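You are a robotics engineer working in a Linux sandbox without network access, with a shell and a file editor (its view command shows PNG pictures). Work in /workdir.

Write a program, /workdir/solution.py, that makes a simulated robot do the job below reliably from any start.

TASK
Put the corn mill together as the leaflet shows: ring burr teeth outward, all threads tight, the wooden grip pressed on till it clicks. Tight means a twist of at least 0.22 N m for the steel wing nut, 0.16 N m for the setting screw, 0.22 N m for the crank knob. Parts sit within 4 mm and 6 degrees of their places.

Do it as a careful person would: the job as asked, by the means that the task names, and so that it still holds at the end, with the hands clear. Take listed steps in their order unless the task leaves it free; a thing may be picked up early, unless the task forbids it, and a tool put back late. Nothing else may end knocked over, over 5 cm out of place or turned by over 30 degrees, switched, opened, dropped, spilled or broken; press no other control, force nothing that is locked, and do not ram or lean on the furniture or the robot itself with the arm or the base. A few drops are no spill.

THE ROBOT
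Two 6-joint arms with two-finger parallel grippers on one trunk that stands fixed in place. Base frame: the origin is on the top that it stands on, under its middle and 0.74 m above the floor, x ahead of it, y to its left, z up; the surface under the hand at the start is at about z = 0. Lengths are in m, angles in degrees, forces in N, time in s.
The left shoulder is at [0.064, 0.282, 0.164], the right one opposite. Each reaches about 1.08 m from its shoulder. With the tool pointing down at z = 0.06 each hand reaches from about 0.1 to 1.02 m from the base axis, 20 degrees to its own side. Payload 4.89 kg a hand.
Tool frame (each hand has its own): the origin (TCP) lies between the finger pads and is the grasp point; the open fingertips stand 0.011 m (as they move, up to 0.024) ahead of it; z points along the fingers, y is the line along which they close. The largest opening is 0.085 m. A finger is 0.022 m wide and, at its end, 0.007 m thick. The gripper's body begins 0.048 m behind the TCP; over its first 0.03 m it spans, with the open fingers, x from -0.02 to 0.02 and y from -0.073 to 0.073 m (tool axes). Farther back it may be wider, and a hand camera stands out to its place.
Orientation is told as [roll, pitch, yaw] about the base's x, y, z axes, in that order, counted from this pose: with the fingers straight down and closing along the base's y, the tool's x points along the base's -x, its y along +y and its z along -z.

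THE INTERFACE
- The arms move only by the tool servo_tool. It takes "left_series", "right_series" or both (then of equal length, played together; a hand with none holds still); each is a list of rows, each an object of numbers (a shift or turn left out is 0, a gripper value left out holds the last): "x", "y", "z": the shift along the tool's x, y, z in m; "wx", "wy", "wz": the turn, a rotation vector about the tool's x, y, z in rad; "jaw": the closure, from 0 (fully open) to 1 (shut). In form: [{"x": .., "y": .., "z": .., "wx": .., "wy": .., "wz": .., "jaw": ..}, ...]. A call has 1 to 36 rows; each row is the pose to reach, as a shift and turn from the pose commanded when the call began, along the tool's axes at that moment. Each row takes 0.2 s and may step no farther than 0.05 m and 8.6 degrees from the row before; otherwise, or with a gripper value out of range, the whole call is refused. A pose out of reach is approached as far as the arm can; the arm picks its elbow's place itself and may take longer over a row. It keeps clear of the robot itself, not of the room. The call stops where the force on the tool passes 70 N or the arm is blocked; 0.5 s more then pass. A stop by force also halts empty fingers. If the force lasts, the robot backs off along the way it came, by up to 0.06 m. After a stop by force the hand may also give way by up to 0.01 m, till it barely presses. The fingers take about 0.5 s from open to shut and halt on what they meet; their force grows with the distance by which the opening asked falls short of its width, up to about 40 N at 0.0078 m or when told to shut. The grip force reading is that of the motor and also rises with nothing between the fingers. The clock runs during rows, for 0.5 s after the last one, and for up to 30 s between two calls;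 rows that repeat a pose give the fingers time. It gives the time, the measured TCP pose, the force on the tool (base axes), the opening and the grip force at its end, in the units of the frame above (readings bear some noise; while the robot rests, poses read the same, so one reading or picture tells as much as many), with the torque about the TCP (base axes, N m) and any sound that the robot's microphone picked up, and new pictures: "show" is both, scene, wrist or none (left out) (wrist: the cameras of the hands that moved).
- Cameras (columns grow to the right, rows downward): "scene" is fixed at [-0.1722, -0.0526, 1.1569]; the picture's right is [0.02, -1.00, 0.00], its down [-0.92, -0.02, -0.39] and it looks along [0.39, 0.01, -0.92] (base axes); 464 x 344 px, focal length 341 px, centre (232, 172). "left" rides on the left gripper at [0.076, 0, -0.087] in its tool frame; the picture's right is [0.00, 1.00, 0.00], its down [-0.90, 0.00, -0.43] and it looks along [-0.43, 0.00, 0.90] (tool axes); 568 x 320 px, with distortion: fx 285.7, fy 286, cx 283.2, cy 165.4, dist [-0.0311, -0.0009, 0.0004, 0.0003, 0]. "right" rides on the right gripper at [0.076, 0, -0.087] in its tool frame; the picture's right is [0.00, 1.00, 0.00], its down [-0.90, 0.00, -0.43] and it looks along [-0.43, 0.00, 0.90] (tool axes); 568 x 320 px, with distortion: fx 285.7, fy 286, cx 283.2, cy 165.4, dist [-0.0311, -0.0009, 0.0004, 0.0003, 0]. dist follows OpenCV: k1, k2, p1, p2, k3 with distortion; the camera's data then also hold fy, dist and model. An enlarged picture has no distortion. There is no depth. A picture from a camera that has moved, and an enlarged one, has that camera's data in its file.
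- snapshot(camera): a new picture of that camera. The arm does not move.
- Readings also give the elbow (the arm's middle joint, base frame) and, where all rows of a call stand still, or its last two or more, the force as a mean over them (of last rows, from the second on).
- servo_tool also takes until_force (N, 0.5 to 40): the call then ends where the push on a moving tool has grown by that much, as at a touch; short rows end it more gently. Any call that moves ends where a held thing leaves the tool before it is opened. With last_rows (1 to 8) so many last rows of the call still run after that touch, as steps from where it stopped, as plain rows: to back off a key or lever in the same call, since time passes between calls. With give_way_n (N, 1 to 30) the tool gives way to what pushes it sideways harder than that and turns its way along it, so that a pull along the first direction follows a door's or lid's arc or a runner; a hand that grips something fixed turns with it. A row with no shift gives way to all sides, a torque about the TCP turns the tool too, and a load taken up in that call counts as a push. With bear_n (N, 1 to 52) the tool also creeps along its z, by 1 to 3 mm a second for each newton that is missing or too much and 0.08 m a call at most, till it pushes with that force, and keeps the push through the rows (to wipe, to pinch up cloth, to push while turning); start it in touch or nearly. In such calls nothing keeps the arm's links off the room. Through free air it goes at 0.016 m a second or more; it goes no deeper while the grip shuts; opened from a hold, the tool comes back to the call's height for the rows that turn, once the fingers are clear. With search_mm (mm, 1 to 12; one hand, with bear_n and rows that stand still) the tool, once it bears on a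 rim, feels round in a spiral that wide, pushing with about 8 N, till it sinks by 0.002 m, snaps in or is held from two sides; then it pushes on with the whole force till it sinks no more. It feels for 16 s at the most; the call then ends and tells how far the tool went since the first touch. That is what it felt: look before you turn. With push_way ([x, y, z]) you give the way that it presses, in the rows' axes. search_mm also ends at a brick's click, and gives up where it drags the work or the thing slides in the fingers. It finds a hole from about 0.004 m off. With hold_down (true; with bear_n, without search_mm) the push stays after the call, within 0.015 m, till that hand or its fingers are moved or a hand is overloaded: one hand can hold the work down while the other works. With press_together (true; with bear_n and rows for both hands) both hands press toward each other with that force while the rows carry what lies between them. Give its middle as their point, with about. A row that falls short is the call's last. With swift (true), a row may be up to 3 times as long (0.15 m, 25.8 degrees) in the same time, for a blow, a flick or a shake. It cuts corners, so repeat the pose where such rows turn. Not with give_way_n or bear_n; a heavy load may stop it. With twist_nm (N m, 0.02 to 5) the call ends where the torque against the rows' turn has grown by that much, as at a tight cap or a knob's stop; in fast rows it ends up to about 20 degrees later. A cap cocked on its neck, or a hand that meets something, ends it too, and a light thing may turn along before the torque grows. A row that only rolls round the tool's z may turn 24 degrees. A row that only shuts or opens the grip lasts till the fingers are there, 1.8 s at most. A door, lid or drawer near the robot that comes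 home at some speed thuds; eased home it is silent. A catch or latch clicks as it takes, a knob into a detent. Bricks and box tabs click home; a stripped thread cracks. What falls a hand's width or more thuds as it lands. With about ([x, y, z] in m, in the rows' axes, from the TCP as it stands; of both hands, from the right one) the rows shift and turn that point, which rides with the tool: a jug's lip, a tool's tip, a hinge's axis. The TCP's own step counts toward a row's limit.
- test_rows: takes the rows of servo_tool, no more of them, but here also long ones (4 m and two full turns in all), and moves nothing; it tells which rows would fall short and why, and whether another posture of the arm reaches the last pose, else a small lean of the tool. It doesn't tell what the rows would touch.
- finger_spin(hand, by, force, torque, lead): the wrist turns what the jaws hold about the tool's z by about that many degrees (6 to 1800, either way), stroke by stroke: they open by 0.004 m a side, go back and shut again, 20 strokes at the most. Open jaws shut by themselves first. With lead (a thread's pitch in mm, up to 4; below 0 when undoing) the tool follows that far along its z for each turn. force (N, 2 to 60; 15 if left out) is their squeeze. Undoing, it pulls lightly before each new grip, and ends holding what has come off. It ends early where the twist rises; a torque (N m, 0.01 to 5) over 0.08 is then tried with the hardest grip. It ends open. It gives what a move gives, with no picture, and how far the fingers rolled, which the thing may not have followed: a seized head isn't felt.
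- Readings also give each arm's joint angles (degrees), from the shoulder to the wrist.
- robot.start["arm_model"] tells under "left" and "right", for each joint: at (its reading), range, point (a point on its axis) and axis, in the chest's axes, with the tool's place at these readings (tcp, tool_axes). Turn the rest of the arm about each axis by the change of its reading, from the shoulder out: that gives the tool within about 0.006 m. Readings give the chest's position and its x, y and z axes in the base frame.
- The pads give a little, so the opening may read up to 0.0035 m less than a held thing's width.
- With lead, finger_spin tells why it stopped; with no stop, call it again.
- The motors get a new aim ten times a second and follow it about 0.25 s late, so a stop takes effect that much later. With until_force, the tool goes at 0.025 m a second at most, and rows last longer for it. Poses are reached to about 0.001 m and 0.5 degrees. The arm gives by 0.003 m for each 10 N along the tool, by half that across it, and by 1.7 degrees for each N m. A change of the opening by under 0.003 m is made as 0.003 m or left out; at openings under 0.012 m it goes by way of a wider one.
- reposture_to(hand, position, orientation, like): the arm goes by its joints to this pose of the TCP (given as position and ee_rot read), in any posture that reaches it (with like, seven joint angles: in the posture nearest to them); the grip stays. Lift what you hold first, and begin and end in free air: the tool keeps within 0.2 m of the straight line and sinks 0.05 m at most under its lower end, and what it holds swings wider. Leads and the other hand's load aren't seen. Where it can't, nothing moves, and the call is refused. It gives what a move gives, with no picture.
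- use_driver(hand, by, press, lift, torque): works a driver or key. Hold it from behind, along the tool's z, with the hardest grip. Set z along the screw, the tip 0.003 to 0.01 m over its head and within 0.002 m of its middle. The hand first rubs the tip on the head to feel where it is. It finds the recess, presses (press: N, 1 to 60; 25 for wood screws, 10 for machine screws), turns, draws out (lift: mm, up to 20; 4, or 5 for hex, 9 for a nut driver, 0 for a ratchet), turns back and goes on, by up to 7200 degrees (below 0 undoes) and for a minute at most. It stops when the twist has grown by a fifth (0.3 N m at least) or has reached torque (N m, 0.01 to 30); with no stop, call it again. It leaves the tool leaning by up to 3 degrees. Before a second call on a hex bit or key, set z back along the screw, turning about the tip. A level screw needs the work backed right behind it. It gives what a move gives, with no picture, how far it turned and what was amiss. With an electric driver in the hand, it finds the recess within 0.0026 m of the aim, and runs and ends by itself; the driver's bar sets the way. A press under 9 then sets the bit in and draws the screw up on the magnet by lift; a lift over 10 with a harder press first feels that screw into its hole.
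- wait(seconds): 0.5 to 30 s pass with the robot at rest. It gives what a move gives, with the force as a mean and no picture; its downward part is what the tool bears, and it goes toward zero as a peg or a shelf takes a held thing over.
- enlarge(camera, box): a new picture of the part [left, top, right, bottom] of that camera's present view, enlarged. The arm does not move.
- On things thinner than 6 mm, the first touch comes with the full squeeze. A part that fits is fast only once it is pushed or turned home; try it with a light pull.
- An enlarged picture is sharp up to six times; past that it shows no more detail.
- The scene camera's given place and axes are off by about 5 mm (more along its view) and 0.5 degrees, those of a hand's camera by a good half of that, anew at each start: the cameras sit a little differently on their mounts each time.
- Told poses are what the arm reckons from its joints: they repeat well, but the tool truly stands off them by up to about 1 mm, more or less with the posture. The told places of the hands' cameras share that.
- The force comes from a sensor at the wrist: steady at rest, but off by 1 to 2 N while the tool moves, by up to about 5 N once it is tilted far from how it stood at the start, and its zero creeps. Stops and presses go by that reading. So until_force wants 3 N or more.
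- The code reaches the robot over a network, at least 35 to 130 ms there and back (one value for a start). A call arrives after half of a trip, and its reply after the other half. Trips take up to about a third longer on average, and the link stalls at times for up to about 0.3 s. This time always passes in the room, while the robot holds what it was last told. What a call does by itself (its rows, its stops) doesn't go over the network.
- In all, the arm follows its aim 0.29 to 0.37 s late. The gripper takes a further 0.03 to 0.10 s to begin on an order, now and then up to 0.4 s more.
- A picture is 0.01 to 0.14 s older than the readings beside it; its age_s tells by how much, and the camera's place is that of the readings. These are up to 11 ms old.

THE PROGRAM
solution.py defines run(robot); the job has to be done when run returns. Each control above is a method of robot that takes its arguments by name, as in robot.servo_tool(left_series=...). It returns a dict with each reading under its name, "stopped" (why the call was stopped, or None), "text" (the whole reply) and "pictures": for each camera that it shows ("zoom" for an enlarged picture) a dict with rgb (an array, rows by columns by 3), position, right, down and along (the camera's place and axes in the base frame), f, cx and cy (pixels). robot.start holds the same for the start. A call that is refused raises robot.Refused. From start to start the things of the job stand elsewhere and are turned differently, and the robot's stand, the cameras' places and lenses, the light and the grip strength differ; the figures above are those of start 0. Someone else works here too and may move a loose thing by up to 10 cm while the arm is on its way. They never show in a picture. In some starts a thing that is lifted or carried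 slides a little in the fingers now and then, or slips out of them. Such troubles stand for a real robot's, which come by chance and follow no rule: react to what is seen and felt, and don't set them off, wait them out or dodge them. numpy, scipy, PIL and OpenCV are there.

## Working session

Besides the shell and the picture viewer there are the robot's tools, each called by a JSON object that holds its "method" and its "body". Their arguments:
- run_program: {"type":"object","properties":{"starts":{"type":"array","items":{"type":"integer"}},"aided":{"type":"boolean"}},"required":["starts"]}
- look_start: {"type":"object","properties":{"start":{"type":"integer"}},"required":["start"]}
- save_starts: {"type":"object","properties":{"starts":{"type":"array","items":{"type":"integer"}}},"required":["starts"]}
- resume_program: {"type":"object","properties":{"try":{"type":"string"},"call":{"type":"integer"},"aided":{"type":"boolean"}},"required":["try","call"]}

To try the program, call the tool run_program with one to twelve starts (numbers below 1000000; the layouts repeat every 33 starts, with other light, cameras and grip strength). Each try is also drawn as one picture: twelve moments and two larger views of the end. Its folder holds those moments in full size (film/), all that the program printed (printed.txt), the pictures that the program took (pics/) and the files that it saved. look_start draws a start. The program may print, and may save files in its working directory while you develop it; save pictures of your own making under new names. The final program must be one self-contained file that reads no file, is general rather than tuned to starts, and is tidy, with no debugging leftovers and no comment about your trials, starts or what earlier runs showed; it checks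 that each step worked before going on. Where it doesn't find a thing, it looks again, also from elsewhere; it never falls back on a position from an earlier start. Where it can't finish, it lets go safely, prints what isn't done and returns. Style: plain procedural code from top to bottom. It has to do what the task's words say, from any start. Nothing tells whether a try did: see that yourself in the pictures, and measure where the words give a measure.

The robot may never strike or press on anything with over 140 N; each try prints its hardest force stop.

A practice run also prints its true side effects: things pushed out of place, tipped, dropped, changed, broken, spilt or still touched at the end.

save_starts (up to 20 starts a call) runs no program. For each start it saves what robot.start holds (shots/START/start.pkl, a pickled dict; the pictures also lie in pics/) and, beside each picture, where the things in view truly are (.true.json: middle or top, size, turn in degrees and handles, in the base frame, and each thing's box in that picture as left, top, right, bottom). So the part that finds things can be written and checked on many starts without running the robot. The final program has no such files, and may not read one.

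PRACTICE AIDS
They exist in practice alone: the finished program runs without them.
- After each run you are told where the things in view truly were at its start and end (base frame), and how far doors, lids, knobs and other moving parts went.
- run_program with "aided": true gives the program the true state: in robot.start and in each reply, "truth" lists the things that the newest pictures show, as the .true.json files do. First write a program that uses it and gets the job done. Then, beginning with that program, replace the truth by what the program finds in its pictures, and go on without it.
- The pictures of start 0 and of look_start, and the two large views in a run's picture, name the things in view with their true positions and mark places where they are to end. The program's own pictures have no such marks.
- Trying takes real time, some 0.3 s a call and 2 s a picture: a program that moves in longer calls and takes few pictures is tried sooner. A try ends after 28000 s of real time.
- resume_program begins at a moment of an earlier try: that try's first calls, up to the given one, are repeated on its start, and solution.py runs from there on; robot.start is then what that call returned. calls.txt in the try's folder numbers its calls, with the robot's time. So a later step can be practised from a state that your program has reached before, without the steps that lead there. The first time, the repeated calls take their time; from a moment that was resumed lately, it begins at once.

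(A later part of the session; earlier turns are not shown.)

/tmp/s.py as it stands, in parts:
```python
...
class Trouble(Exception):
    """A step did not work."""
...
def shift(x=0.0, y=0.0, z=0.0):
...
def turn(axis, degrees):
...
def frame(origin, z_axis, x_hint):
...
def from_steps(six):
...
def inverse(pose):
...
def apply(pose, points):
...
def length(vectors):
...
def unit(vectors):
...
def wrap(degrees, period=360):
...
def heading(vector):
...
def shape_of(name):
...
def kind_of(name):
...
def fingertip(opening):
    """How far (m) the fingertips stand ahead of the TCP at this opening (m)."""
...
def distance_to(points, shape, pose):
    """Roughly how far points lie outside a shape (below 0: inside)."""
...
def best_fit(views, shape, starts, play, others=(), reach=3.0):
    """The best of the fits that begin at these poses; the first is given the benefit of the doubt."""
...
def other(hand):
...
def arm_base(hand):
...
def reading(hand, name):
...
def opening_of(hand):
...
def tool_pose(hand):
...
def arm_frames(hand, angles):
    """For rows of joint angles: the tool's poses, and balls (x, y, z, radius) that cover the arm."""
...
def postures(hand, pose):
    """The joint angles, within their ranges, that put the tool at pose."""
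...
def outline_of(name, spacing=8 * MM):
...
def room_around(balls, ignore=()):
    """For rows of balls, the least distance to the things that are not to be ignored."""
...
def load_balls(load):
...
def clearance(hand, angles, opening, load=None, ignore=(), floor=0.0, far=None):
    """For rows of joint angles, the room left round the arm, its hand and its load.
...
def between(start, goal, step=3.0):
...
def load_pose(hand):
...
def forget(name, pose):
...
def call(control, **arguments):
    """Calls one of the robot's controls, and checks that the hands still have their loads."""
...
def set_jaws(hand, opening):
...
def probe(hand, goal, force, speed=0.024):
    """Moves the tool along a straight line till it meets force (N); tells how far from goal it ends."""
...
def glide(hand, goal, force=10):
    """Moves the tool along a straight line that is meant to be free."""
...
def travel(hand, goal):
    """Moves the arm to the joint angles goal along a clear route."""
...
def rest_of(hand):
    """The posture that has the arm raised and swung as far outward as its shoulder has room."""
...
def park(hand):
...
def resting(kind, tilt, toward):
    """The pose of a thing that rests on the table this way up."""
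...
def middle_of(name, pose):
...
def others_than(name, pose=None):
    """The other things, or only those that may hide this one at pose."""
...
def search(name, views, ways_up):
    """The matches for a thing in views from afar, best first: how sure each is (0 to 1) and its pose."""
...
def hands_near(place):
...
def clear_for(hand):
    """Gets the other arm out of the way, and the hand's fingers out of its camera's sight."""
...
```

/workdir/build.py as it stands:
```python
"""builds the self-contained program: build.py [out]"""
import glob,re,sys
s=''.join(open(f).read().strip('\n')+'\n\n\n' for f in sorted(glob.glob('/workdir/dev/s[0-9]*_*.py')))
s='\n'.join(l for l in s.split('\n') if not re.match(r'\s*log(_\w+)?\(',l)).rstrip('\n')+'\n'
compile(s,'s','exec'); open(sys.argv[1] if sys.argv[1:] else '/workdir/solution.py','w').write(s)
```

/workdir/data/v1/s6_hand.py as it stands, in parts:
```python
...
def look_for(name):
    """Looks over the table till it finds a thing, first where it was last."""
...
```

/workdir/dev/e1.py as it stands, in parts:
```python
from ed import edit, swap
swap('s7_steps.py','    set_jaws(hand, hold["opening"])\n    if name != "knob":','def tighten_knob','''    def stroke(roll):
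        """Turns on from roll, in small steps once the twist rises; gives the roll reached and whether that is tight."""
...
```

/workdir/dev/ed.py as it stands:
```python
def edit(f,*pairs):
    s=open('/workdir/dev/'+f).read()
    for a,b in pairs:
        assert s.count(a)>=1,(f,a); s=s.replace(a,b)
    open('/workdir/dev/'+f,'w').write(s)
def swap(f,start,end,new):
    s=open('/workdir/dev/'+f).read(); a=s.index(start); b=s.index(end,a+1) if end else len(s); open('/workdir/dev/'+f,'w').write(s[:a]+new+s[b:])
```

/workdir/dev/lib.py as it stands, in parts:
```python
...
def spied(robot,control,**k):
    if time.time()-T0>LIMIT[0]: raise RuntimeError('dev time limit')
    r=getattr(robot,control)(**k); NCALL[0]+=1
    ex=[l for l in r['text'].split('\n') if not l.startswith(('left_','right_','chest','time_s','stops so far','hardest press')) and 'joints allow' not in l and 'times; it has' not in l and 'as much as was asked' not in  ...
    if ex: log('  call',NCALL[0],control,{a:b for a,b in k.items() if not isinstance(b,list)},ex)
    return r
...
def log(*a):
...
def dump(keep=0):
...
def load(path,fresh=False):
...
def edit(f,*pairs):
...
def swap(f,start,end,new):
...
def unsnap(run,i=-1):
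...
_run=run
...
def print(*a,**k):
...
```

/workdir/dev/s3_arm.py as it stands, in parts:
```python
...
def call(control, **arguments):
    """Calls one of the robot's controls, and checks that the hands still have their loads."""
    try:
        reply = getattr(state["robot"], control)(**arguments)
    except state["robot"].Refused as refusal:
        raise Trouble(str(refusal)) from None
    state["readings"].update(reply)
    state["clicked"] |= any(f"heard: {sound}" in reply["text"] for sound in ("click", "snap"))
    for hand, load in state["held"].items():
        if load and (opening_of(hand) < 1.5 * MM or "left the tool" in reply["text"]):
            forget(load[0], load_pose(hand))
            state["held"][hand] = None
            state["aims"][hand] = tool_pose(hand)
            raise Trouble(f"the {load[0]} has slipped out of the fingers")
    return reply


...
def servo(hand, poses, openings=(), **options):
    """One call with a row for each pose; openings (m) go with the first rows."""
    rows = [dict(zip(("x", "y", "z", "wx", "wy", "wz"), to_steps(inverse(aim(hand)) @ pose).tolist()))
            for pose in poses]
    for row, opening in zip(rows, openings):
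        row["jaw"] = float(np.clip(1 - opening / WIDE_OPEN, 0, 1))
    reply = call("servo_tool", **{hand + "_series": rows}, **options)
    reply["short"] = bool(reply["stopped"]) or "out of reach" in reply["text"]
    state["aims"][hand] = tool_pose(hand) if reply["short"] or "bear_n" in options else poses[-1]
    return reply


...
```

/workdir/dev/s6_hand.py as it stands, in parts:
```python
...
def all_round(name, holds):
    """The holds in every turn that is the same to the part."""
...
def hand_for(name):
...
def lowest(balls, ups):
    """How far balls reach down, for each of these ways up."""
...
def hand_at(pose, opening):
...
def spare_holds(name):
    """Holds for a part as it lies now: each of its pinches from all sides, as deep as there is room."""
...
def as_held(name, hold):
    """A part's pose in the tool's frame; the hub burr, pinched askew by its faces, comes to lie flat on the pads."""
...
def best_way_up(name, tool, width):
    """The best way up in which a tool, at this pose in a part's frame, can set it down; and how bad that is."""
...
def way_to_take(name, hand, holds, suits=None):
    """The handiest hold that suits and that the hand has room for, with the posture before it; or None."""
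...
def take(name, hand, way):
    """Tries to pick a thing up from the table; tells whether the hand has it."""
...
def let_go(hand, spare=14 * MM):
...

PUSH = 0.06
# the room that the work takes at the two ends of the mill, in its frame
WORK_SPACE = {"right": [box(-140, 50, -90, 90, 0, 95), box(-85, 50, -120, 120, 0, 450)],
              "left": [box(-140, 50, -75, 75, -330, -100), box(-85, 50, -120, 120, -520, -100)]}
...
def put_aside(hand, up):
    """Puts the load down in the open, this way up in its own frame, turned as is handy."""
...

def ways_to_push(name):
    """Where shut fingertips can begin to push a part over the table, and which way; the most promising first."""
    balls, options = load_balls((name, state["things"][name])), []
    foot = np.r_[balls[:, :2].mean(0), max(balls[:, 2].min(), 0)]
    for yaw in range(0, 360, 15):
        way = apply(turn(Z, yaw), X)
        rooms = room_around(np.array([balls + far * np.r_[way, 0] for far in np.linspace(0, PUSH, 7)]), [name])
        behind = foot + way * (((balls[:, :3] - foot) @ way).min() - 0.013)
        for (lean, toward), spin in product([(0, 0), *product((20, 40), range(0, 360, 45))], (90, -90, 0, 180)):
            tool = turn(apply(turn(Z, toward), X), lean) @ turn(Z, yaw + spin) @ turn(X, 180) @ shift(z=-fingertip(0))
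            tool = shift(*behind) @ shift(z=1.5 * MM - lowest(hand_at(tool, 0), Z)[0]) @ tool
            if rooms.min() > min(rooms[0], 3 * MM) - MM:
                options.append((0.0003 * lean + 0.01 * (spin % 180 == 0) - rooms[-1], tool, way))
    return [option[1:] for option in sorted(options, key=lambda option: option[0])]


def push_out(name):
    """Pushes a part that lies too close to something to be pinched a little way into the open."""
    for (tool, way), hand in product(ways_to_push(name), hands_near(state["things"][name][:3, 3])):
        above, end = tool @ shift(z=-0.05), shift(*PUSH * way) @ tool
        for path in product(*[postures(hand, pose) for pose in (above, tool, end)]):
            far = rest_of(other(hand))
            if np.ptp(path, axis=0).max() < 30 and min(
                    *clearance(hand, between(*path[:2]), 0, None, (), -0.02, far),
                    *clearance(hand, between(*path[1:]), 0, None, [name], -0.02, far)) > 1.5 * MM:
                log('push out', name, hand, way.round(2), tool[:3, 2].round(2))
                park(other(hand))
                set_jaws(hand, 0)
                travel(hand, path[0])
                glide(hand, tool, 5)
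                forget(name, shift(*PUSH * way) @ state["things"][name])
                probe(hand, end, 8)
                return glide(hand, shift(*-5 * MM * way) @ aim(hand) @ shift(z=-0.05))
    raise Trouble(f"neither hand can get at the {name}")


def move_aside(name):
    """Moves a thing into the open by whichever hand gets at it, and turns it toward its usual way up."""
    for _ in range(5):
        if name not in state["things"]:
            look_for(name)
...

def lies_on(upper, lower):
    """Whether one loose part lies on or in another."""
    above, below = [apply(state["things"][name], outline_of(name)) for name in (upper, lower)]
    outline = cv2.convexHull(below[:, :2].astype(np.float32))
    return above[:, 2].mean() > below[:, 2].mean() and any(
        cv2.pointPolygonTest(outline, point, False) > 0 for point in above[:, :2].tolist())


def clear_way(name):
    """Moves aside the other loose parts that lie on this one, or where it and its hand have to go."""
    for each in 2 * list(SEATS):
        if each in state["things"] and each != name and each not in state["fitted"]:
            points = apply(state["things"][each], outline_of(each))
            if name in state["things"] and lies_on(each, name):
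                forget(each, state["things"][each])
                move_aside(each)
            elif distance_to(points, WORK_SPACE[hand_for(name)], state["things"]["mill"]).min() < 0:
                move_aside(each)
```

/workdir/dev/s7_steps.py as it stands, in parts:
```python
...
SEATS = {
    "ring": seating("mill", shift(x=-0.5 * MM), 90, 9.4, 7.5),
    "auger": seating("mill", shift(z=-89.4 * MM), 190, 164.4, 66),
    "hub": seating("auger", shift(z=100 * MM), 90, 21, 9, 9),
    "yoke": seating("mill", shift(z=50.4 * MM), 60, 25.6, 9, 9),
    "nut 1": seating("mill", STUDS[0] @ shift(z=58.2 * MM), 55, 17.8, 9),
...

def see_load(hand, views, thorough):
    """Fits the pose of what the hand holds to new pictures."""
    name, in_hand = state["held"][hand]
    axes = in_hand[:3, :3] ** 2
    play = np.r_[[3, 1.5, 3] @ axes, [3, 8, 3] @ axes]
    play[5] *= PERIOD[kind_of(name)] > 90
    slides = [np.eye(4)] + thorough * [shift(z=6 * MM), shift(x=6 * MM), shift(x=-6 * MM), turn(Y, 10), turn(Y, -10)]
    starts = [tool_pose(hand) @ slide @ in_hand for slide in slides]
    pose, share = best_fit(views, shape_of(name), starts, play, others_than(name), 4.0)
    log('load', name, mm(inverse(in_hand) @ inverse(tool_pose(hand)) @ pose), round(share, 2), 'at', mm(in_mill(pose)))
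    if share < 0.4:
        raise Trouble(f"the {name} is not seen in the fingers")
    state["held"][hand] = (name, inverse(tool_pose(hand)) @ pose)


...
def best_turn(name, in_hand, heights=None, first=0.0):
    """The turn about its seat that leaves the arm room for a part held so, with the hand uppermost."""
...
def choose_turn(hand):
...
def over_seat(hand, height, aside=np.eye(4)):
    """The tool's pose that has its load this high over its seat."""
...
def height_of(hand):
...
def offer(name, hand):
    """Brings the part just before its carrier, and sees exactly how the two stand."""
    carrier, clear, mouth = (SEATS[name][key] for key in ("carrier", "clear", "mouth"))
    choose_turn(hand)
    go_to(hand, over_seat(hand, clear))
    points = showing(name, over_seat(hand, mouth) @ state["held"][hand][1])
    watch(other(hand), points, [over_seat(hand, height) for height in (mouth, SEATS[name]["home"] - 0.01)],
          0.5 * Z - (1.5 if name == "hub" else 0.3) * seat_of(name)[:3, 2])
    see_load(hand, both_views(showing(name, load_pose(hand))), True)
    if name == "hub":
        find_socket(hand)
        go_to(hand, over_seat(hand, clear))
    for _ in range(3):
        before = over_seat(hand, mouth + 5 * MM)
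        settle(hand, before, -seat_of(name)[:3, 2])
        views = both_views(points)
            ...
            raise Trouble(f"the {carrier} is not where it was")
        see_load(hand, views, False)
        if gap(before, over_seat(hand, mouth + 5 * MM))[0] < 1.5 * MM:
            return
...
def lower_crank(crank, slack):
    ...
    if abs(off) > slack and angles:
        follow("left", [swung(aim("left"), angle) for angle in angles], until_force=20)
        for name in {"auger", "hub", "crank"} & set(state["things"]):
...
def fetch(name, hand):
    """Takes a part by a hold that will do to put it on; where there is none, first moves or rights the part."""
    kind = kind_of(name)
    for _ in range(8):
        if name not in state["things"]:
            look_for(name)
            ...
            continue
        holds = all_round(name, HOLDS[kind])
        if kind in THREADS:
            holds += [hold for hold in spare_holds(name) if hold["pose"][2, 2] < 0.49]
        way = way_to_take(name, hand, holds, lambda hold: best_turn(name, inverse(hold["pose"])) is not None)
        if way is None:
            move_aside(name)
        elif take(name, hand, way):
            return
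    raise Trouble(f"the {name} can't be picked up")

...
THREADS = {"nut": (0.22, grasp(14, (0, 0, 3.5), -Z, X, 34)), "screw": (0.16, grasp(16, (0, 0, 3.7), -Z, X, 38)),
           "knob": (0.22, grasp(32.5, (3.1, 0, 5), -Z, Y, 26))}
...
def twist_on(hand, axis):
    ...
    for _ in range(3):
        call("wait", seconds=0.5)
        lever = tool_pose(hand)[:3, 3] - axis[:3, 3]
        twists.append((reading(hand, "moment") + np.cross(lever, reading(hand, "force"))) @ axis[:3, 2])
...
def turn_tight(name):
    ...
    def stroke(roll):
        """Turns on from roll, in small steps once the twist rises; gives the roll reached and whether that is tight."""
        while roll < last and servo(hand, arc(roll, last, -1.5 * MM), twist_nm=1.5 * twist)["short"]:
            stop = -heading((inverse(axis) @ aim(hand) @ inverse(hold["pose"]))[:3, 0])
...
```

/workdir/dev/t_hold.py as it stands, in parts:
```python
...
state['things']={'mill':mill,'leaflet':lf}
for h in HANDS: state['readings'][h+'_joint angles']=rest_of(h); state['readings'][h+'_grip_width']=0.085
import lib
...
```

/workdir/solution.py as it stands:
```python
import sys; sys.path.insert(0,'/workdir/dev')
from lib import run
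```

```bash
cd /workdir/dev && python - <<'E'
from ed import edit, swap
swap('s6_hand.py','def ways_to_push(name):','def lies_on(','''def ways_to_push(name):
    """Where shut fingertips can begin to push a part over the table, and the push; the most promising first."""
    balls, options = load_balls((name, state["things"][name])), []
    foot = np.r_[balls[:, :2].mean(0), max(balls[:, 2].min(), 0)]
    overhead = np.array([(*(foot + height * Z), 0.04) for height in (0.06, 0.12)])
    for yaw, far in product(range(0, 360, 15), (0.06, 0.03)):
        way = apply(turn(Z, yaw), X)
        pushes = np.outer(np.linspace(0, far, 6), np.r_[way, 0])[:, None]
        rooms = room_around(balls + pushes, [name])
        if rooms.min() < min(rooms[0], 3 * MM) - MM:
            continue
        worth = rooms[-1] + room_around(overhead + pushes[-1:], [name])[0]
        behind = foot + way * (((balls[:, :3] - foot) @ way).min() - 0.013)
        for (lean, toward), spin in product([(0, 0), *product((20, 40), range(0, 360, 45))], (90, -90, 0, 180)):
            tool = turn(apply(turn(Z, toward), X), lean) @ turn(Z, yaw + spin) @ turn(X, 180) @ shift(z=-fingertip(0))
            tool = shift(*behind) @ shift(z=1.5 * MM - lowest(hand_at(tool, 0), Z)[0]) @ tool
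            options.append((0.0003 * lean + 0.01 * (spin % 180 == 0) - worth, tool, (far + 5 * MM) * way))
    return [option[1:] for option in sorted(options, key=lambda option: option[0])]


def push_out(name):
    """Pushes a part that lies too close to something to be pinched toward the open; tells whether it could."""
    rests = {hand: rest_of(other(hand)) for hand in HANDS}
    for (tool, push), hand in product(ways_to_push(name), hands_near(state["things"][name][:3, 3])):
        above, end = tool @ shift(z=-0.05), shift(*push) @ tool
        for path in product(*[postures(hand, pose) for pose in (above, tool, end)]):
            if np.ptp(path, axis=0).max() < 30 and all(
                    clearance(hand, between(*leg), 0, None, ignore, -0.02, rests[hand]).min() > 1.5 * MM
                    for leg, ignore in ((path[:2], ()), (path[1:], [name]))):
                log('push out', name, hand, push.round(3), tool[:3, 2].round(2))
                park(other(hand))
                set_jaws(hand, 0)
                travel(hand, path[0])
                glide(hand, tool, 5)
                forget(name, shift(*push) @ state["things"][name])
                probe(hand, end, 8)
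                glide(hand, shift(*-5 * MM * unit(push)) @ aim(hand) @ shift(z=-0.05))
                look_for(name)
                return True
    return False


def way_to_move(name):
    """The hand and the hold by which a part is best moved, with the way up to set it down in; or None."""
    holds = spare_holds(name)
    for hold in holds:
        hold["up"], cost = best_way_up(name, inverse(as_held(name, hold)), hold["width"])
        hold["cost"] += cost + 300 * state["used pinches"].count((name, hold["width"]))
    ways = [(hand, way) for hand in HANDS for way in [way_to_take(name, hand, holds)] if way]
    return min(ways, key=lambda each: each[1]["cost"], default=None)


def loose_parts():
    return [name for name in SEATS if name in state["things"] and name not in state["fitted"]]


def hindrance_to(name):
    """The loose part, if there is one that can be moved, which keeps the hands from this one."""
    things = state["things"]
    for each in loose_parts():
        if 0 < length(things[each][:3, 3] - things[name][:3, 3]) < 0.2:
            pose = things.pop(each)
            freed = way_to_move(name)
            things[each] = pose
            if freed and way_to_move(each):
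                return each


def move_aside(name):
    """Moves a part into the open and toward its usual way up, or makes way for that; tells whether it could."""
    for _ in range(5):
        if name not in state["things"]:
            look_for(name)
        hand, way = way_to_move(name) or (None, None)
        if not way:
            hindrance = hindrance_to(name)
            return move_aside(hindrance) if hindrance else push_out(name)
        log('aside', name, hand, 'up', state['things'][name][2, :3].round(2), 'to', way["up"].round(2), round(way["cost"]))
        if take(name, hand, way):
            put_aside(hand, way["up"])
            state["used pinches"].append((name, way["width"]))
            if all(abs(np.degrees(np.arccos(way["up"][2])) - tilt) > 2 for tilt, _ in WAYS_UP[kind_of(name)]):
                forget(name, state["things"][name])
                look_for(name)
            return True
    return False


''')
swap('s6_hand.py','def clear_way(name):',None,'''def clear_way(name):
    """Moves aside the other loose parts that lie on this one, or where it and its hand have to go."""
    for each in 2 * loose_parts():
        if each in state["things"] and each != name:
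            points = apply(state["things"][each], outline_of(each))
            if name in state["things"] and lies_on(each, name):
                forget(each, state["things"][each])
                move_aside(each)
            elif distance_to(points, WORK_SPACE[hand_for(name)], state["things"]["mill"]).min() < 0:
                move_aside(each)

''')
edit('s6_hand.py',('PUSH = 0.06\n',''))
edit('s7_steps.py',
('''        if way is None:
            move_aside(name)
        elif take(name, hand, way):
            return
''','''        if way and take(name, hand, way):
            return
        if not way and not move_aside(name):
            break
'''),
('''        call("wait", seconds=0.5)
''','''        if length(reading(hand, "force")) > 30:
            raise Trouble("the fingers are jammed on the thread")
        call("wait", seconds=0.5)
'''),
('''def see_load(hand, views, thorough):
    """Fits the pose of what the hand holds to new pictures."""''','''def see_load(hand, views, enough):
    """Fits what the hand holds to new pictures; unless enough of its edges show, also tries how it may have slid."""'''),
('''    slides = [np.eye(4)] + thorough * [shift(z=6 * MM), shift(x=6 * MM), shift(x=-6 * MM), turn(Y, 10), turn(Y, -10)]
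    starts = [tool_pose(hand) @ slide @ in_hand for slide in slides]
    pose, share = best_fit(views, shape_of(name), starts, play, others_than(name), 4.0)
''','''    slides = [np.eye(4), shift(z=6 * MM), shift(x=6 * MM), shift(x=-6 * MM), turn(Y, 10), turn(Y, -10)]
    slides += [turn(X, angle) for angle in (6, -6, 12, -12) if name == "hopper"]
    starts = [tool_pose(hand) @ slide @ in_hand for slide in slides]
    pose, share = fit(views, shape_of(name), starts[0], play, others_than(name), 4.0)
    if share < enough:
        pose, share = best_fit(views, shape_of(name), starts, play, others_than(name), 4.0)
'''),
('load_pose(hand))), True)','load_pose(hand))), 0.9)'),('see_load(hand, views, False)','see_load(hand, views, 0.55)'))
edit('lib.py',('''    if ex: log(''','''    F=max([length(r[h+'_force']) for h in HANDS if h+'_force' in r],default=0)
    if F>28: ex.append(f"force {F:.0f} {[r.get(h+'_force') for h in HANDS]} {[r.get(h+'_position') for h in HANDS]} {[r.get(h+'_grip_width') for h in HANDS]}")
    if ex: log('''))
E
cat > t_push.py <<'E'
from lib import *
import lib,time,sys
for f in ('park','set_jaws','travel','glide','probe','look_for'): setattr(lib,f,lambda *a,**k:None)
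lib.log=lambda *a:print('   ',*a)
for run in ('038_start45','037_start34','037_start36','037_start43','037_start49'):
    tags=unsnap(run); seen=set()
    for i,(t,c) in enumerate(tags):
        if 'neither' in t and t not in seen:
            seen.add(t); unsnap(run,i); n=t.split('at the ')[1]; t0=time.time()
            print(run,n,'hindrance',hindrance_to(n),round(time.time()-t0,1))
            for k in range(3):
                if not push_out(n): print('    no push'); break
                state['things'][n]=state['last seen'][n]
                w=way_to_move(n); print('    way',bool(w),round(time.time()-t0,1))
                if w: break
E
python t_push.py
```

```text
038_start45 yoke hindrance auger 0.9
    push out yoke right [-0.034 -0.009  0.   ] [-0.    0.64 -0.77]
    way True 7.6
037_start34 nut 1 hindrance auger 0.3
    push out nut 1 right [-0.056  0.032  0.   ] [-0.    0.34 -0.94]
    way True 1.0
037_start36 knob hindrance crank 0.2
    push out knob left [-0.065  0.     0.   ] [-0.34  0.   -0.94]
    way True 3.6
037_start43 nut 1 hindrance None 0.1
    push out nut 1 right [-0.046 -0.046  0.   ] [-0.    0.34 -0.94]
    way True 1.5
037_start43 screw hindrance auger 0.6
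    push out screw right [0.017 0.063 0.   ] [ 0.  0. -1.]
    way True 1.1
037_start49 screw hindrance None 0.1
    push out screw right [-0.017  0.063  0.   ] [ 0.24 -0.24 -0.94]
    way False 0.6
    push out screw right [-0.032  0.056  0.   ] [ 0.34  0.   -0.94]
    way True 1.1
```

```bash
cd /workdir; python build.py && python -c "import solution" && head -c 300 solution.py
```

```text
"""Puts the corn mill together: the right arm works at the burr end, the left at the crank end.

Poses are 4 x 4 matrices in the base frame (metres); shapes are given in millimetres.
Things are found by fitting the edges of their shapes to the hand cameras' pictures.
"""
import warnings
from context
```

{"method": "run_program", "body": {"starts": [11]}}

```text
start 11: the program ran to its end; ended at 3399 s after 1629 calls; force stops 0; side effects: none; picture: runs/039_start11/film.png
truly, at the start (base frame, m): ring burr middle [0.118, 0.037, 0.005], turned -45.0 degrees; mill auger middle [-0.099, -0.033, 0.02], turned -128.0 degrees; hub burr middle [0.074, 0.279, 0.015], turned 155.0 degrees; mill yoke middle [0.251, 0.179, 0.01], turned 150.0 degrees; corn mill crank middle [0.328, -0.32, 0.03], turned 93.0 degrees; corn hopper middle [0.134, -0.207, 0.045], turned 121.0 degrees; steel wing nut middle [0.362, -0.197, 0.009], turned 43.0 degrees; setting screw middle [0.054, 0.146, 0.009], turned -117.0 degrees; crank knob middle [0.306, -0.078, 0.01], turned 93.0 degrees; crank grip middle [0.492, -0.24, 0.015], turned -145.0 degrees
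truly, at the end (base frame, m): ring burr middle [0.46, -0.099, 0.005], turned -171.0 degrees; mill auger middle [-0.099, -0.033, 0.02], turned -128.0 degrees; hub burr middle [0.074, 0.279, 0.015], turned 155.0 degrees; mill yoke middle [0.251, 0.179, 0.01], turned 150.0 degrees; corn mill crank middle [0.328, -0.32, 0.03], turned 93.0 degrees; corn hopper middle [0.134, -0.207, 0.045], turned 121.0 degrees; steel wing nut middle [0.362, -0.197, 0.009], turned 43.0 degrees; steel wing nut middle [0.269, 0.067, 0.009], turned -41.0 degrees; setting screw middle [0.054, 0.146, 0.009], turned -117.0 degrees; crank knob middle [0.306, -0.078, 0.01], turned 93.0 degrees; crank grip middle [0.492, -0.24, 0.015], turned -145.0 degrees
ring, attempt 1: the ring can't be picked up
ring, attempt 2: the ring can't be picked up
ring, attempt 3: the ring can't be picked up
ring, attempt 4: the ring can't be picked up
ring, attempt 5: the ring can't be picked up
ring, attempt 6: the ring can't be picked up
ring, attempt 7: the ring can't be picked up
ring, attempt 8: the ring can't be picked up
ring, attempt 9: the ring can't be picked up
ring, attempt 10: the ring can't be picked up
Stopped, as the ring could not be fitted. Not done: ring, auger, hub, yoke, nut 1, nut 2, screw, crank, knob, grip, hopper.
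```

View /workdir/runs/039_start11/film.png

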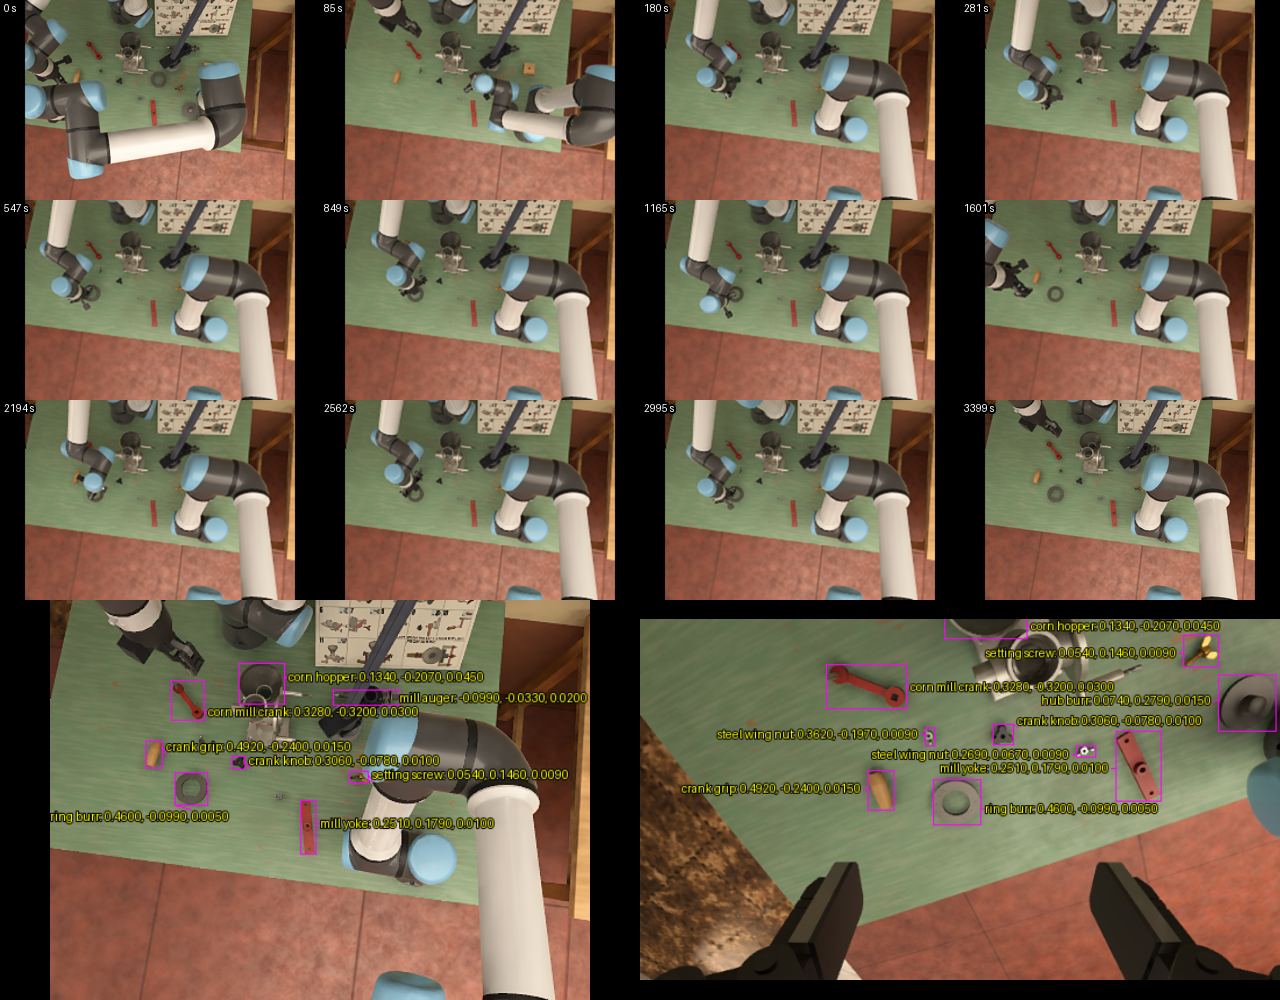

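```bash
cd /workdir/dev; python - <<'E'
from lib import *
import glob,re
out={}
for d in sorted(glob.glob('/workdir/runs/03[4-8]_start*')):
    s=int(d.split('start')[1])%33
    if s in out or not os.path.exists(d+'/views2.pkl'): continue
    with open(d+'/views2.pkl','rb') as f:
        for k in range(40):
            if not f.peek(1): break
            v=pickle.load(f)
            if len(v['things'])>=13 and 'nut 2' in v['things'] and s not in out: out[s]=dict(v['things'])
            if s in out and 'ring' in v['things']: out[s]['ring']=v['things']['ring']; break
pickle.dump(out,open('/workdir/data/layouts.pkl','wb'))
print(sorted(out))
for s,T in sorted(out.items()):
    M=T['mill']; I=inverse(M); L=I@T['leaflet']; B=I@T['block']
    print(s,M[:2,3].round(3),round(heading(M[:3,2])+90,1),'leaf',(L[1:3,3]*1e3).round(),round(wrap(heading(T['leaflet'][:3,0])-heading(M[:3,2])-90)),'block',(B[1:3,3]*1e3).round())
for n in THINGS[2:]:
    P=np.array([apply(inverse(T['mill']),middle_of(n,T[n])[0])[1:]*1e3 for T in out.values() if n in T]); print(n,P.min(0).round(),P.max(0).round())
print([round(wrap(heading(T['auger'][:3,2])-heading(T['mill'][:3,2]))) for T in out.values()])
E
```

```text
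[0, 1, 2, 3, 4, 5, 6, 7, 8, 9, 10, 12, 13, 14, 15, 16, 17, 18, 19]
0 [0.348 0.084] 1.0 leaf [-338.  242.] 4 block [-19. 380.]
1 [ 0.364 -0.029] 2.1 leaf [-312.  170.] 1 block [-20. 380.]
2 [0.372 0.011] -5.2 leaf [-332.  266.] 6 block [-19. 381.]
3 [0.368 0.099] -0.0 leaf [-324.  213.] 2 block [-20. 381.]
4 [0.34  0.059] -1.2 leaf [-330.  144.] -4 block [ 27. 401.]
5 [0.335 0.031] -1.6 leaf [-338.  278.] 2 block [-21. 380.]
6 [ 0.347 -0.046] 0.1 leaf [-319.  171.] -4 block [-18. 380.]
7 [ 0.358 -0.035] 1.2 leaf [-304.  287.] -2 block [-17. 381.]
8 [ 0.342 -0.132] 6.8 leaf [-335.  253.] -7 block [-18. 381.]
9 [ 0.34  -0.019] 6.6 leaf [-301.  251.] -8 block [-52. 383.]
10 [0.338 0.044] -2.9 leaf [-350.  118.] 1 block [-20. 380.]
12 [ 0.351 -0.061] -1.7 leaf [-269.  133.] 6 block [-19. 380.]
13 [ 0.308 -0.027] -1.2 leaf [-303.  268.] 6 block [-18. 380.]
14 [0.337 0.068] -6.9 leaf [-301.  167.] 3 block [-19. 380.]
15 [0.313 0.032] 4.8 leaf [-345.  263.] -1 block [-89. 404.]
16 [0.335 0.073] 6.2 leaf [-306.  284.] -1 block [-21. 381.]
17 [0.319 0.005] -0.8 leaf [-330.  257.] 0 block [-18. 381.]
18 [0.347 0.078] 0.4 leaf [-328.  187.] 4 block [-19. 380.]
19 [ 0.349 -0.027] 3.5 leaf [-303.  259.] 4 block [-40. 290.]
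hopper [-186. -350.] [236. -77.]
yoke [-173. -106.] [214. 457.]
crank [-192. -329.] [286.  20.]
block [-89. 290.] [ 27. 404.]
grip [-159. -468.] [157. -54.]
hub [16. 24.] [285. 388.]
ring [-119. -203.] [245. 278.]
auger [-151.  146.] [-55. 264.]
screw [-104.   85.] [257. 474.]
knob [-147. -500.] [203.  49.]
nut 1 [-196. -154.] [256. 164.]
nut 2 [-220. -261.] [239. 197.]
[-4, -2, 12, 3, -11, 7, -7, 9, -2, 18, 17, 1, 0, -6, 29, 3, -2, 26, 23]
```

```bash
cd /workdir/dev && python - <<'E'
from ed import edit, swap
edit('s7_steps.py',
('''        holds = all_round(name, HOLDS[kind])
''','''        if not any(map(suits, HOLDS[kind])):
            raise Trouble(f"the arm has no room to put the {name} on")
        holds = all_round(name, HOLDS[kind])
'''),
('''holds, lambda hold: best_turn(name, inverse(hold["pose"])) is not None)
''','''holds, suits)
'''),
('''    kind = kind_of(name)
    for _ in range(8):
''','''    def suits(hold):
        return best_turn(name, inverse(hold["pose"])) is not None

    kind = kind_of(name)
    for _ in range(8):
'''))
E
cat > mock.py <<'E'
"""planning-only simulation on synthetic layouts: python mock.py first last [slip probability]"""
from lib import *
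import lib,sys,time,traceback,builtins
LAY=pickle.load(open('/workdir/data/layouts.pkl','rb'))
REG={'hopper':(-190,-350,240,-70),'yoke':(-175,-110,220,460),'crank':(-195,-330,290,20),'grip':(-160,-470,160,-50),'hub':(0,20,290,390),'ring':(-120,-205,250,280),
     'auger':(-155,140,-50,270),'screw':(-110,80,260,475),'knob':(-150,-500,205,50),'nut 1':(-220,-260,256,200),'nut 2':(-220,-260,256,200)}
def layout(rng):
    while True:
        M=shift(rng.uniform(.305,.375),rng.uniform(-.135,.11))@turn(Z,rng.uniform(-7,7))@frame((0,0,.135),-Y,Z); T={'mill':M}
        src=LAY[rng.choice(list(LAY))]; T['leaflet']=M@inverse(src['mill'])@src['leaflet']@shift(rng.uniform(-.01,.01),rng.uniform(-.04,.04))
        src=LAY[rng.choice(list(LAY))]; T['block']=M@inverse(src['mill'])@src['block']
        for n in ['auger']+[k for k in REG if k!='auger']:
            r=resting(kind_of(n),*WAYS_UP[kind_of(n)][0]); r=shift(*-middle_of(n,r)[0][:2])@r
            for _ in range(200):
                y0,z0,y1,z1=REG[n]; p=apply(M,np.array([-135,rng.uniform(y0,y1),rng.uniform(z0,z1)])*MM)
                yaw=rng.uniform(-12,30)+heading(M[:3,2])-heading(r[:3,2]) if n=='auger' else rng.uniform(0,360)
                P=shift(*p)@turn(Z,yaw)@r; pts=apply(P,outline_of(n))
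                if (min(distance_to(pts,shape_of(k),T[k]).min() for k in T)>0.018 and min(distance_to(apply(T[k],outline_of(k)),shape_of(n),P).min() for k in T)>0.018
                    and length(pts[:,:2]).min()>.075 and min(length(pts[:,:2]-arm_base(h)[:2]).min() for h in HANDS)>.115+.05*(n=='hopper') and p[0]>.08): T[n]=P; break
            else: break
        else: return T
class Robot:
    class Refused(Exception): pass
    def __init__(s):
        s.q={'left':np.array([-1.5,2.9,0,80.9,83.8,90,-1.6]),'right':np.array([26.2,5.7,0,70.4,76.1,90,26.3])}; s.open=dict.fromkeys(HANDS,.085); s.stop=dict.fromkeys(HANDS,0); s.n=0
        s.start={**s.reply(),'pictures':{}}
    def reply(s,text='',stopped=None):
        r={'text':text,'stopped':stopped}
        for h in HANDS:
            P=arm_frames(h,s.q[h])[0][0]
            r.update({h+'_position':P[:3,3],h+'_ee_rot':Rotation.from_matrix((P@turn(Y,180))[:3,:3]).as_euler('xyz',degrees=True),h+'_joint angles':s.q[h],h+'_grip_width':s.open[h],h+'_force':[0,0,0]})
        return r
    def servo_tool(s,**k):
        h='left' if 'left_series' in k else 'right'; P=arm_frames(h,s.q[h])[0][0]; s.n+=1
        for row in k[h+'_series']:
            G=P@from_steps(np.array([row[a] for a in ('x','y','z','wx','wy','wz')]))
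            if 'jaw' in row: s.open[h]=max((1-row['jaw'])*.085,min(s.stop[h],s.open[h]))
            A=min(postures(h,G),key=lambda a:np.abs(a-s.q[h]).max(),default=None)
            if A is None or np.abs(A-s.q[h]).max()>60: return s.reply('out of reach')
            s.q[h]=A
            if state['held'][h] and 'until_force' not in k and len(k[h+'_series'])>3 and RNG.random()<SLIP:
                s.open[h]=s.stop[h]=0; return s.reply('left the tool','left the tool')
        return s.reply('','twist' if 'twist_nm' in k and RNG.random()<.4 else None)
    def reposture_to(s,hand,like,**k): s.q[hand]=np.array(like); return s.reply()
def landed(n,P,ways):
    k=kind_of(n)
    for spread in np.arange(0.0 if len(ways)==1 else .03,.3,.002):
        r=resting(k,*ways[RNG.integers(len(ways))]); r=shift(*-middle_of(n,r)[0][:2])@r
        Q=shift(*(middle_of(n,P)[0][:2]+RNG.normal(0,spread,2)))@turn(Z,RNG.uniform(0,360))@r
        if room_around(load_balls((n,Q))[None],[n])[0]>0 and min(distance_to(apply(T,outline_of(m)),shape_of(n),Q).min() for m,T in state['things'].items() if m!=n)>0: return Q
def m_look_for(n):
    P=state['last seen'][n]; k=kind_of(n); low=apply(P,outline_of(n))[:,2].min(); tilt=np.degrees(np.arccos(np.clip(P[2,2],-1,1)))
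    if low>.012: P=landed(n,P,WAYS_UP[k][:1]*2+[w for w in WAYS_UP[k] if (k,w[0]) not in(('ring',90),('screw',0))]+[(180,0)]*(k=='ring')); EV.append(f'drop {n} {np.degrees(np.arccos(P[2,2])):.0f}')
    elif all(abs(tilt-t)>3 for t,_ in WAYS_UP[k]+[(180,0)]): P=landed(n,P,[min(WAYS_UP[k],key=lambda w:abs(w[0]-tilt)-25*(w==WAYS_UP[k][0]))])
    state['things'][n]=P; clear_for(hands_near(P[:3,3])[0])
def wrap_stop(f,get):
    def g(*a):
        for h,w in get(*a): R.stop[h]=w
        return f(*a)
    return g
lib.take=wrap_stop(lib.take,lambda n,h,w:[(h,w['width'])]); lib.push_auger=wrap_stop(lib.push_auger,lambda:[('right',.0136)])
lib.turn_tight=wrap_stop(lib.turn_tight,lambda n:[(hand_for(n),THREADS[kind_of(n)][1]['width'])]); lib.tighten_knob=wrap_stop(lib.tighten_knob,lambda:[('right',.03)])
_pg=lib.press_grip
def pg(): R.stop['left']=0; state['clicked']=True; _pg()
lib.press_grip=pg
def m_insert(hand,home,deepest=0,force=7):
    n=state['held'][hand][0]; probe(hand,over_seat(hand,home-3*MM if kind_of(n) in THREADS or home>.015 else 0),5)
    if height_of(hand)>home: raise Trouble(f'{n} insert short')
def m_set_down(hand,drop):
    probe(hand,shift(z=-apply(load_pose(hand),outline_of(state['held'][hand][0]))[:,2].min())@aim(hand),5); let_go(hand); glide(hand,aim(hand)@shift(z=-.05))
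def m_socket(hand): state['held'][hand]=('hub',state['held'][hand][1]@turn(Z,RNG.uniform(0,90))); choose_turn(hand)
def m_note(n,v,l): state['things'][n]=TRUE[n]; return True
def m_log(*a):
    if a[0] in('aside','push out'): EV.append(f'{a[0]} {a[1]}')
    if a[0]=='TROUBLE' and 'slipped' not in str(a[1]): EV.append(f'!{a[1]}')
    if a[0]=='DONE': DONE.append(a[1])
    if os.environ.get('V'): builtins.print(*a)
    if time.process_time()-T1>240: raise RuntimeError('too long')
for k,v in dict(look_for=m_look_for,insert=m_insert,set_down=m_set_down,find_socket=m_socket,note=m_note,log=m_log,picture=lambda *a:{},both_views=lambda *a:[],see_load=lambda *a:0,see_part=lambda *a,**k:True,
    look_closely=lambda *a:True,calibrate=lambda *a:0,log_things=lambda:0).items(): setattr(lib,k,v)
def m_twist(h,a): return 0 if opening_of(h)>R.stop[h]+.003 else 1
lib.twist_on=m_twist
def m_snap(tag=''): SN.append((tag,0,pickle.dumps({k:x for k,x in state.items() if k not in('robot','mounts','lenses')})))
lib.snap=m_snap
SLIP=float(sys.argv[3]) if sys.argv[3:] else 0
for seed in (range(int(sys.argv[1]),int(sys.argv[2])) if sys.argv[2]!='-' else map(int,sys.argv[1].split(','))):
    RNG=np.random.default_rng(seed); TRUE=layout(RNG); R=Robot(); EV=[]; DONE=[]; SN=[]; T1=time.process_time()
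    try: lib._run(R)
    except Exception as e: EV.append('CRASH '+(str(e) if 'too long' in str(e) else traceback.format_exc()))
    if SN: os.makedirs(f'/workdir/runs/mock/{seed}',exist_ok=True); pickle.dump(SN,open(f'/workdir/runs/mock/{seed}/snaps.pkl','wb'))
    from itertools import groupby
    ev=[k+(f' x{n}' if n>1 else '') for k,g in groupby(EV) for n in [len(list(g))]]
    builtins.print(seed,'OK' if len(DONE)==11 else 'FAIL '+list(SEATS)[len(DONE)],TRUE['mill'][:2,3].round(2),f'{time.process_time()-T1:.0f}s','; '.join(ev)[:900],flush=True)
E
export OMP_NUM_THREADS=1 OPENBLAS_NUM_THREADS=1; timeout 500 python mock.py 0 10
```

```text
0 FAIL hub [ 0.35 -0.07] 20s aside yoke; !the hub does not sit in its place x10; !the hub could not be fitted
1 FAIL nut 2 [0.34 0.1 ] 12s aside screw; aside nut 2; CRASH Traceback (most recent call last):
  File "/workdir/dev/mock.py", line 88, in <module>
    try: lib._run(R)
         ~~~~~~~~^^^
  File "/workdir/dev/s7_steps.py", line 566, in run
    fit_part(to_do[0])
    ~~~~~~~~^^^^^^^^^^
  File "/workdir/dev/s7_steps.py", line 548, in fit_part
    bring_home(name)
    ~~~~~~~~~~^^^^^^
  File "/workdir/dev/s7_steps.py", line 486, in bring_home
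    turn_tight(name)
    ~~~~~~~~~~^^^^^^
  File "/workdir/dev/mock.py", line 59, in g
    return f(*a)
  File "/workdir/dev/s7_steps.py", line 444, in turn_tight
    roll, tight = stroke(roll)
                  ~~~~~~^^^^^^
  File "/workdir/dev/s7_steps.py", line 429, in stroke
    log('stroke', opening_of(hand), reading(hand, "force"), reading(hand, "moment"))
                                                            ~~~~~~~^^^^^^^^^^^^^^^^
  File "/workdir/dev/s3_arm.py", l
2 FAIL nut 2 [ 0.32 -0.06] 10s !the right hand has met something; CRASH Traceback (most recent call last):
  File "/workdir/dev/mock.py", line 88, in <module>
    try: lib._run(R)
         ~~~~~~~~^^^
  File "/workdir/dev/s7_steps.py", line 566, in run
    fit_part(to_do[0])
    ~~~~~~~~^^^^^^^^^^
  File "/workdir/dev/s7_steps.py", line 548, in fit_part
    bring_home(name)
    ~~~~~~~~~~^^^^^^
  File "/workdir/dev/s7_steps.py", line 486, in bring_home
    turn_tight(name)
    ~~~~~~~~~~^^^^^^
  File "/workdir/dev/mock.py", line 59, in g
    return f(*a)
  File "/workdir/dev/s7_steps.py", line 444, in turn_tight
    roll, tight = stroke(roll)
                  ~~~~~~^^^^^^
  File "/workdir/dev/s7_steps.py", line 429, in stroke
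    log('stroke', opening_of(hand), reading(hand, "force"), reading(hand, "moment"))
                                                            ~~~~~~~^^^^^^^^^^^^^^^^
  File "/workdir/dev/s3_a
3 FAIL nut 1 [ 0.31 -0.08] 9s aside auger x2; CRASH Traceback (most recent call last):
  File "/workdir/dev/mock.py", line 88, in <module>
    try: lib._run(R)
         ~~~~~~~~^^^
  File "/workdir/dev/s7_steps.py", line 566, in run
    fit_part(to_do[0])
    ~~~~~~~~^^^^^^^^^^
  File "/workdir/dev/s7_steps.py", line 548, in fit_part
    bring_home(name)
    ~~~~~~~~~~^^^^^^
  File "/workdir/dev/s7_steps.py", line 486, in bring_home
    turn_tight(name)
    ~~~~~~~~~~^^^^^^
  File "/workdir/dev/mock.py", line 59, in g
    return f(*a)
  File "/workdir/dev/s7_steps.py", line 444, in turn_tight
    roll, tight = stroke(roll)
                  ~~~~~~^^^^^^
  File "/workdir/dev/s7_steps.py", line 429, in stroke
    log('stroke', opening_of(hand), reading(hand, "force"), reading(hand, "moment"))
                                                            ~~~~~~~^^^^^^^^^^^^^^^^
  File "/workdir/dev/s3_arm.py", line 29, in
4 OK [ 0.37 -0.01] 16s aside auger; aside knob; aside hopper
5 FAIL screw [0.36 0.06] 10s aside nut 2; CRASH Traceback (most recent call last):
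  File "/workdir/dev/mock.py", line 88, in <module>
    try: lib._run(R)
         ~~~~~~~~^^^
  File "/workdir/dev/s7_steps.py", line 566, in run
    fit_part(to_do[0])
    ~~~~~~~~^^^^^^^^^^
  File "/workdir/dev/s7_steps.py", line 548, in fit_part
    bring_home(name)
    ~~~~~~~~~~^^^^^^
  File "/workdir/dev/s7_steps.py", line 486, in bring_home
    turn_tight(name)
    ~~~~~~~~~~^^^^^^
  File "/workdir/dev/mock.py", line 59, in g
    return f(*a)
  File "/workdir/dev/s7_steps.py", line 444, in turn_tight
    roll, tight = stroke(roll)
                  ~~~~~~^^^^^^
  File "/workdir/dev/s7_steps.py", line 429, in stroke
    log('stroke', opening_of(hand), reading(hand, "force"), reading(hand, "moment"))
                                                            ~~~~~~~^^^^^^^^^^^^^^^^
  File "/workdir/dev/s3_arm.py", line 29, in re
6 FAIL nut 1 [ 0.34 -0.05] 9s aside auger; aside hub; CRASH Traceback (most recent call last):
  File "/workdir/dev/mock.py", line 88, in <module>
    try: lib._run(R)
         ~~~~~~~~^^^
  File "/workdir/dev/s7_steps.py", line 566, in run
    fit_part(to_do[0])
    ~~~~~~~~^^^^^^^^^^
  File "/workdir/dev/s7_steps.py", line 548, in fit_part
    bring_home(name)
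    ~~~~~~~~~~^^^^^^
  File "/workdir/dev/s7_steps.py", line 486, in bring_home
    turn_tight(name)
    ~~~~~~~~~~^^^^^^
  File "/workdir/dev/mock.py", line 59, in g
    return f(*a)
  File "/workdir/dev/s7_steps.py", line 444, in turn_tight
    roll, tight = stroke(roll)
                  ~~~~~~^^^^^^
  File "/workdir/dev/s7_steps.py", line 429, in stroke
    log('stroke', opening_of(hand), reading(hand, "force"), reading(hand, "moment"))
                                                            ~~~~~~~^^^^^^^^^^^^^^^^
  File "/workdir/dev/s3_arm.py", lin
7 FAIL nut 2 [0.35 0.08] 8s aside hopper; aside auger; CRASH Traceback (most recent call last):
  File "/workdir/dev/mock.py", line 88, in <module>
    try: lib._run(R)
         ~~~~~~~~^^^
  File "/workdir/dev/s7_steps.py", line 566, in run
    fit_part(to_do[0])
    ~~~~~~~~^^^^^^^^^^
  File "/workdir/dev/s7_steps.py", line 548, in fit_part
    bring_home(name)
    ~~~~~~~~~~^^^^^^
  File "/workdir/dev/s7_steps.py", line 486, in bring_home
    turn_tight(name)
    ~~~~~~~~~~^^^^^^
  File "/workdir/dev/mock.py", line 59, in g
    return f(*a)
  File "/workdir/dev/s7_steps.py", line 444, in turn_tight
    roll, tight = stroke(roll)
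                  ~~~~~~^^^^^^
  File "/workdir/dev/s7_steps.py", line 429, in stroke
    log('stroke', opening_of(hand), reading(hand, "force"), reading(hand, "moment"))
                                                            ~~~~~~~^^^^^^^^^^^^^^^^
  File "/workdir/dev/s3_arm.py", 
8 FAIL nut 1 [0.33 0.11] 77s !the right arm finds no clear way x10; !the nut 1 could not be fitted
9 FAIL hub [ 0.37 -0.06] 17s !the hub does not sit in its place x10; !the hub could not be fitted
```

```bash
cd /workdir && python - <<'E'
import glob,re
for d in sorted(glob.glob('runs/03[68]_start*')):
    name=None; out=[]; pushes=[]
    for l in open(d+'/log.txt'):
        m=re.search(r'\] load (\w+)',l)
        if m: name=m.group(1)
        m=re.search(r'\] push \((\S+) (\S+) (\S+) \| (\S+) (\S+) (\S+)\)',l)
        if m:
            import numpy as np
            from scipy.spatial.transform import Rotation as R
            v=list(map(float,m.groups())); pushes.append((np.degrees(np.arccos(R.from_rotvec(v[3:],degrees=True).as_matrix()[2,2])),v[2]))
        if 'DONE' in l:
            if pushes and (pushes[0][0]>2 or len(pushes)>2): out.append(f'{name} lean {pushes[0][0]:.1f} n {len(pushes)} end {pushes[-1][1]:.1f}')
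            pushes=[]
    print(d[5:],'; '.join(out))
E
```

```text
036_start0 crank lean 3.3 n 1 end -0.5
036_start13 nut lean 4.3 n 1 end 5.7
036_start16 yoke lean 2.2 n 1 end -0.4
036_start17 
036_start18 hub lean 0.8 n 20 end 0.5
036_start19 hub lean 5.8 n 1 end 6.8
036_start3 
036_start5 knob lean 2.9 n 1 end 6.7
036_start7 
036_start8 hub lean 2.9 n 1 end 1.8
038_start33 hub lean 3.8 n 1 end 1.8
038_start34 knob lean 0.5 n 3 end 6.6
038_start35 
038_start37 ring lean 6.1 n 1 end 2.1
038_start39 
038_start42 hub lean 8.5 n 5 end 7.1
038_start43 nut lean 1.9 n 4 end 6.2
038_start45 
038_start47 nut lean 8.5 n 1 end 7.5; nut lean 0.7 n 7 end 7.0
038_start48 knob lean 3.7 n 1 end 6.7
038_start49 
038_start52 hub lean 5.9 n 1 end 7.3
```

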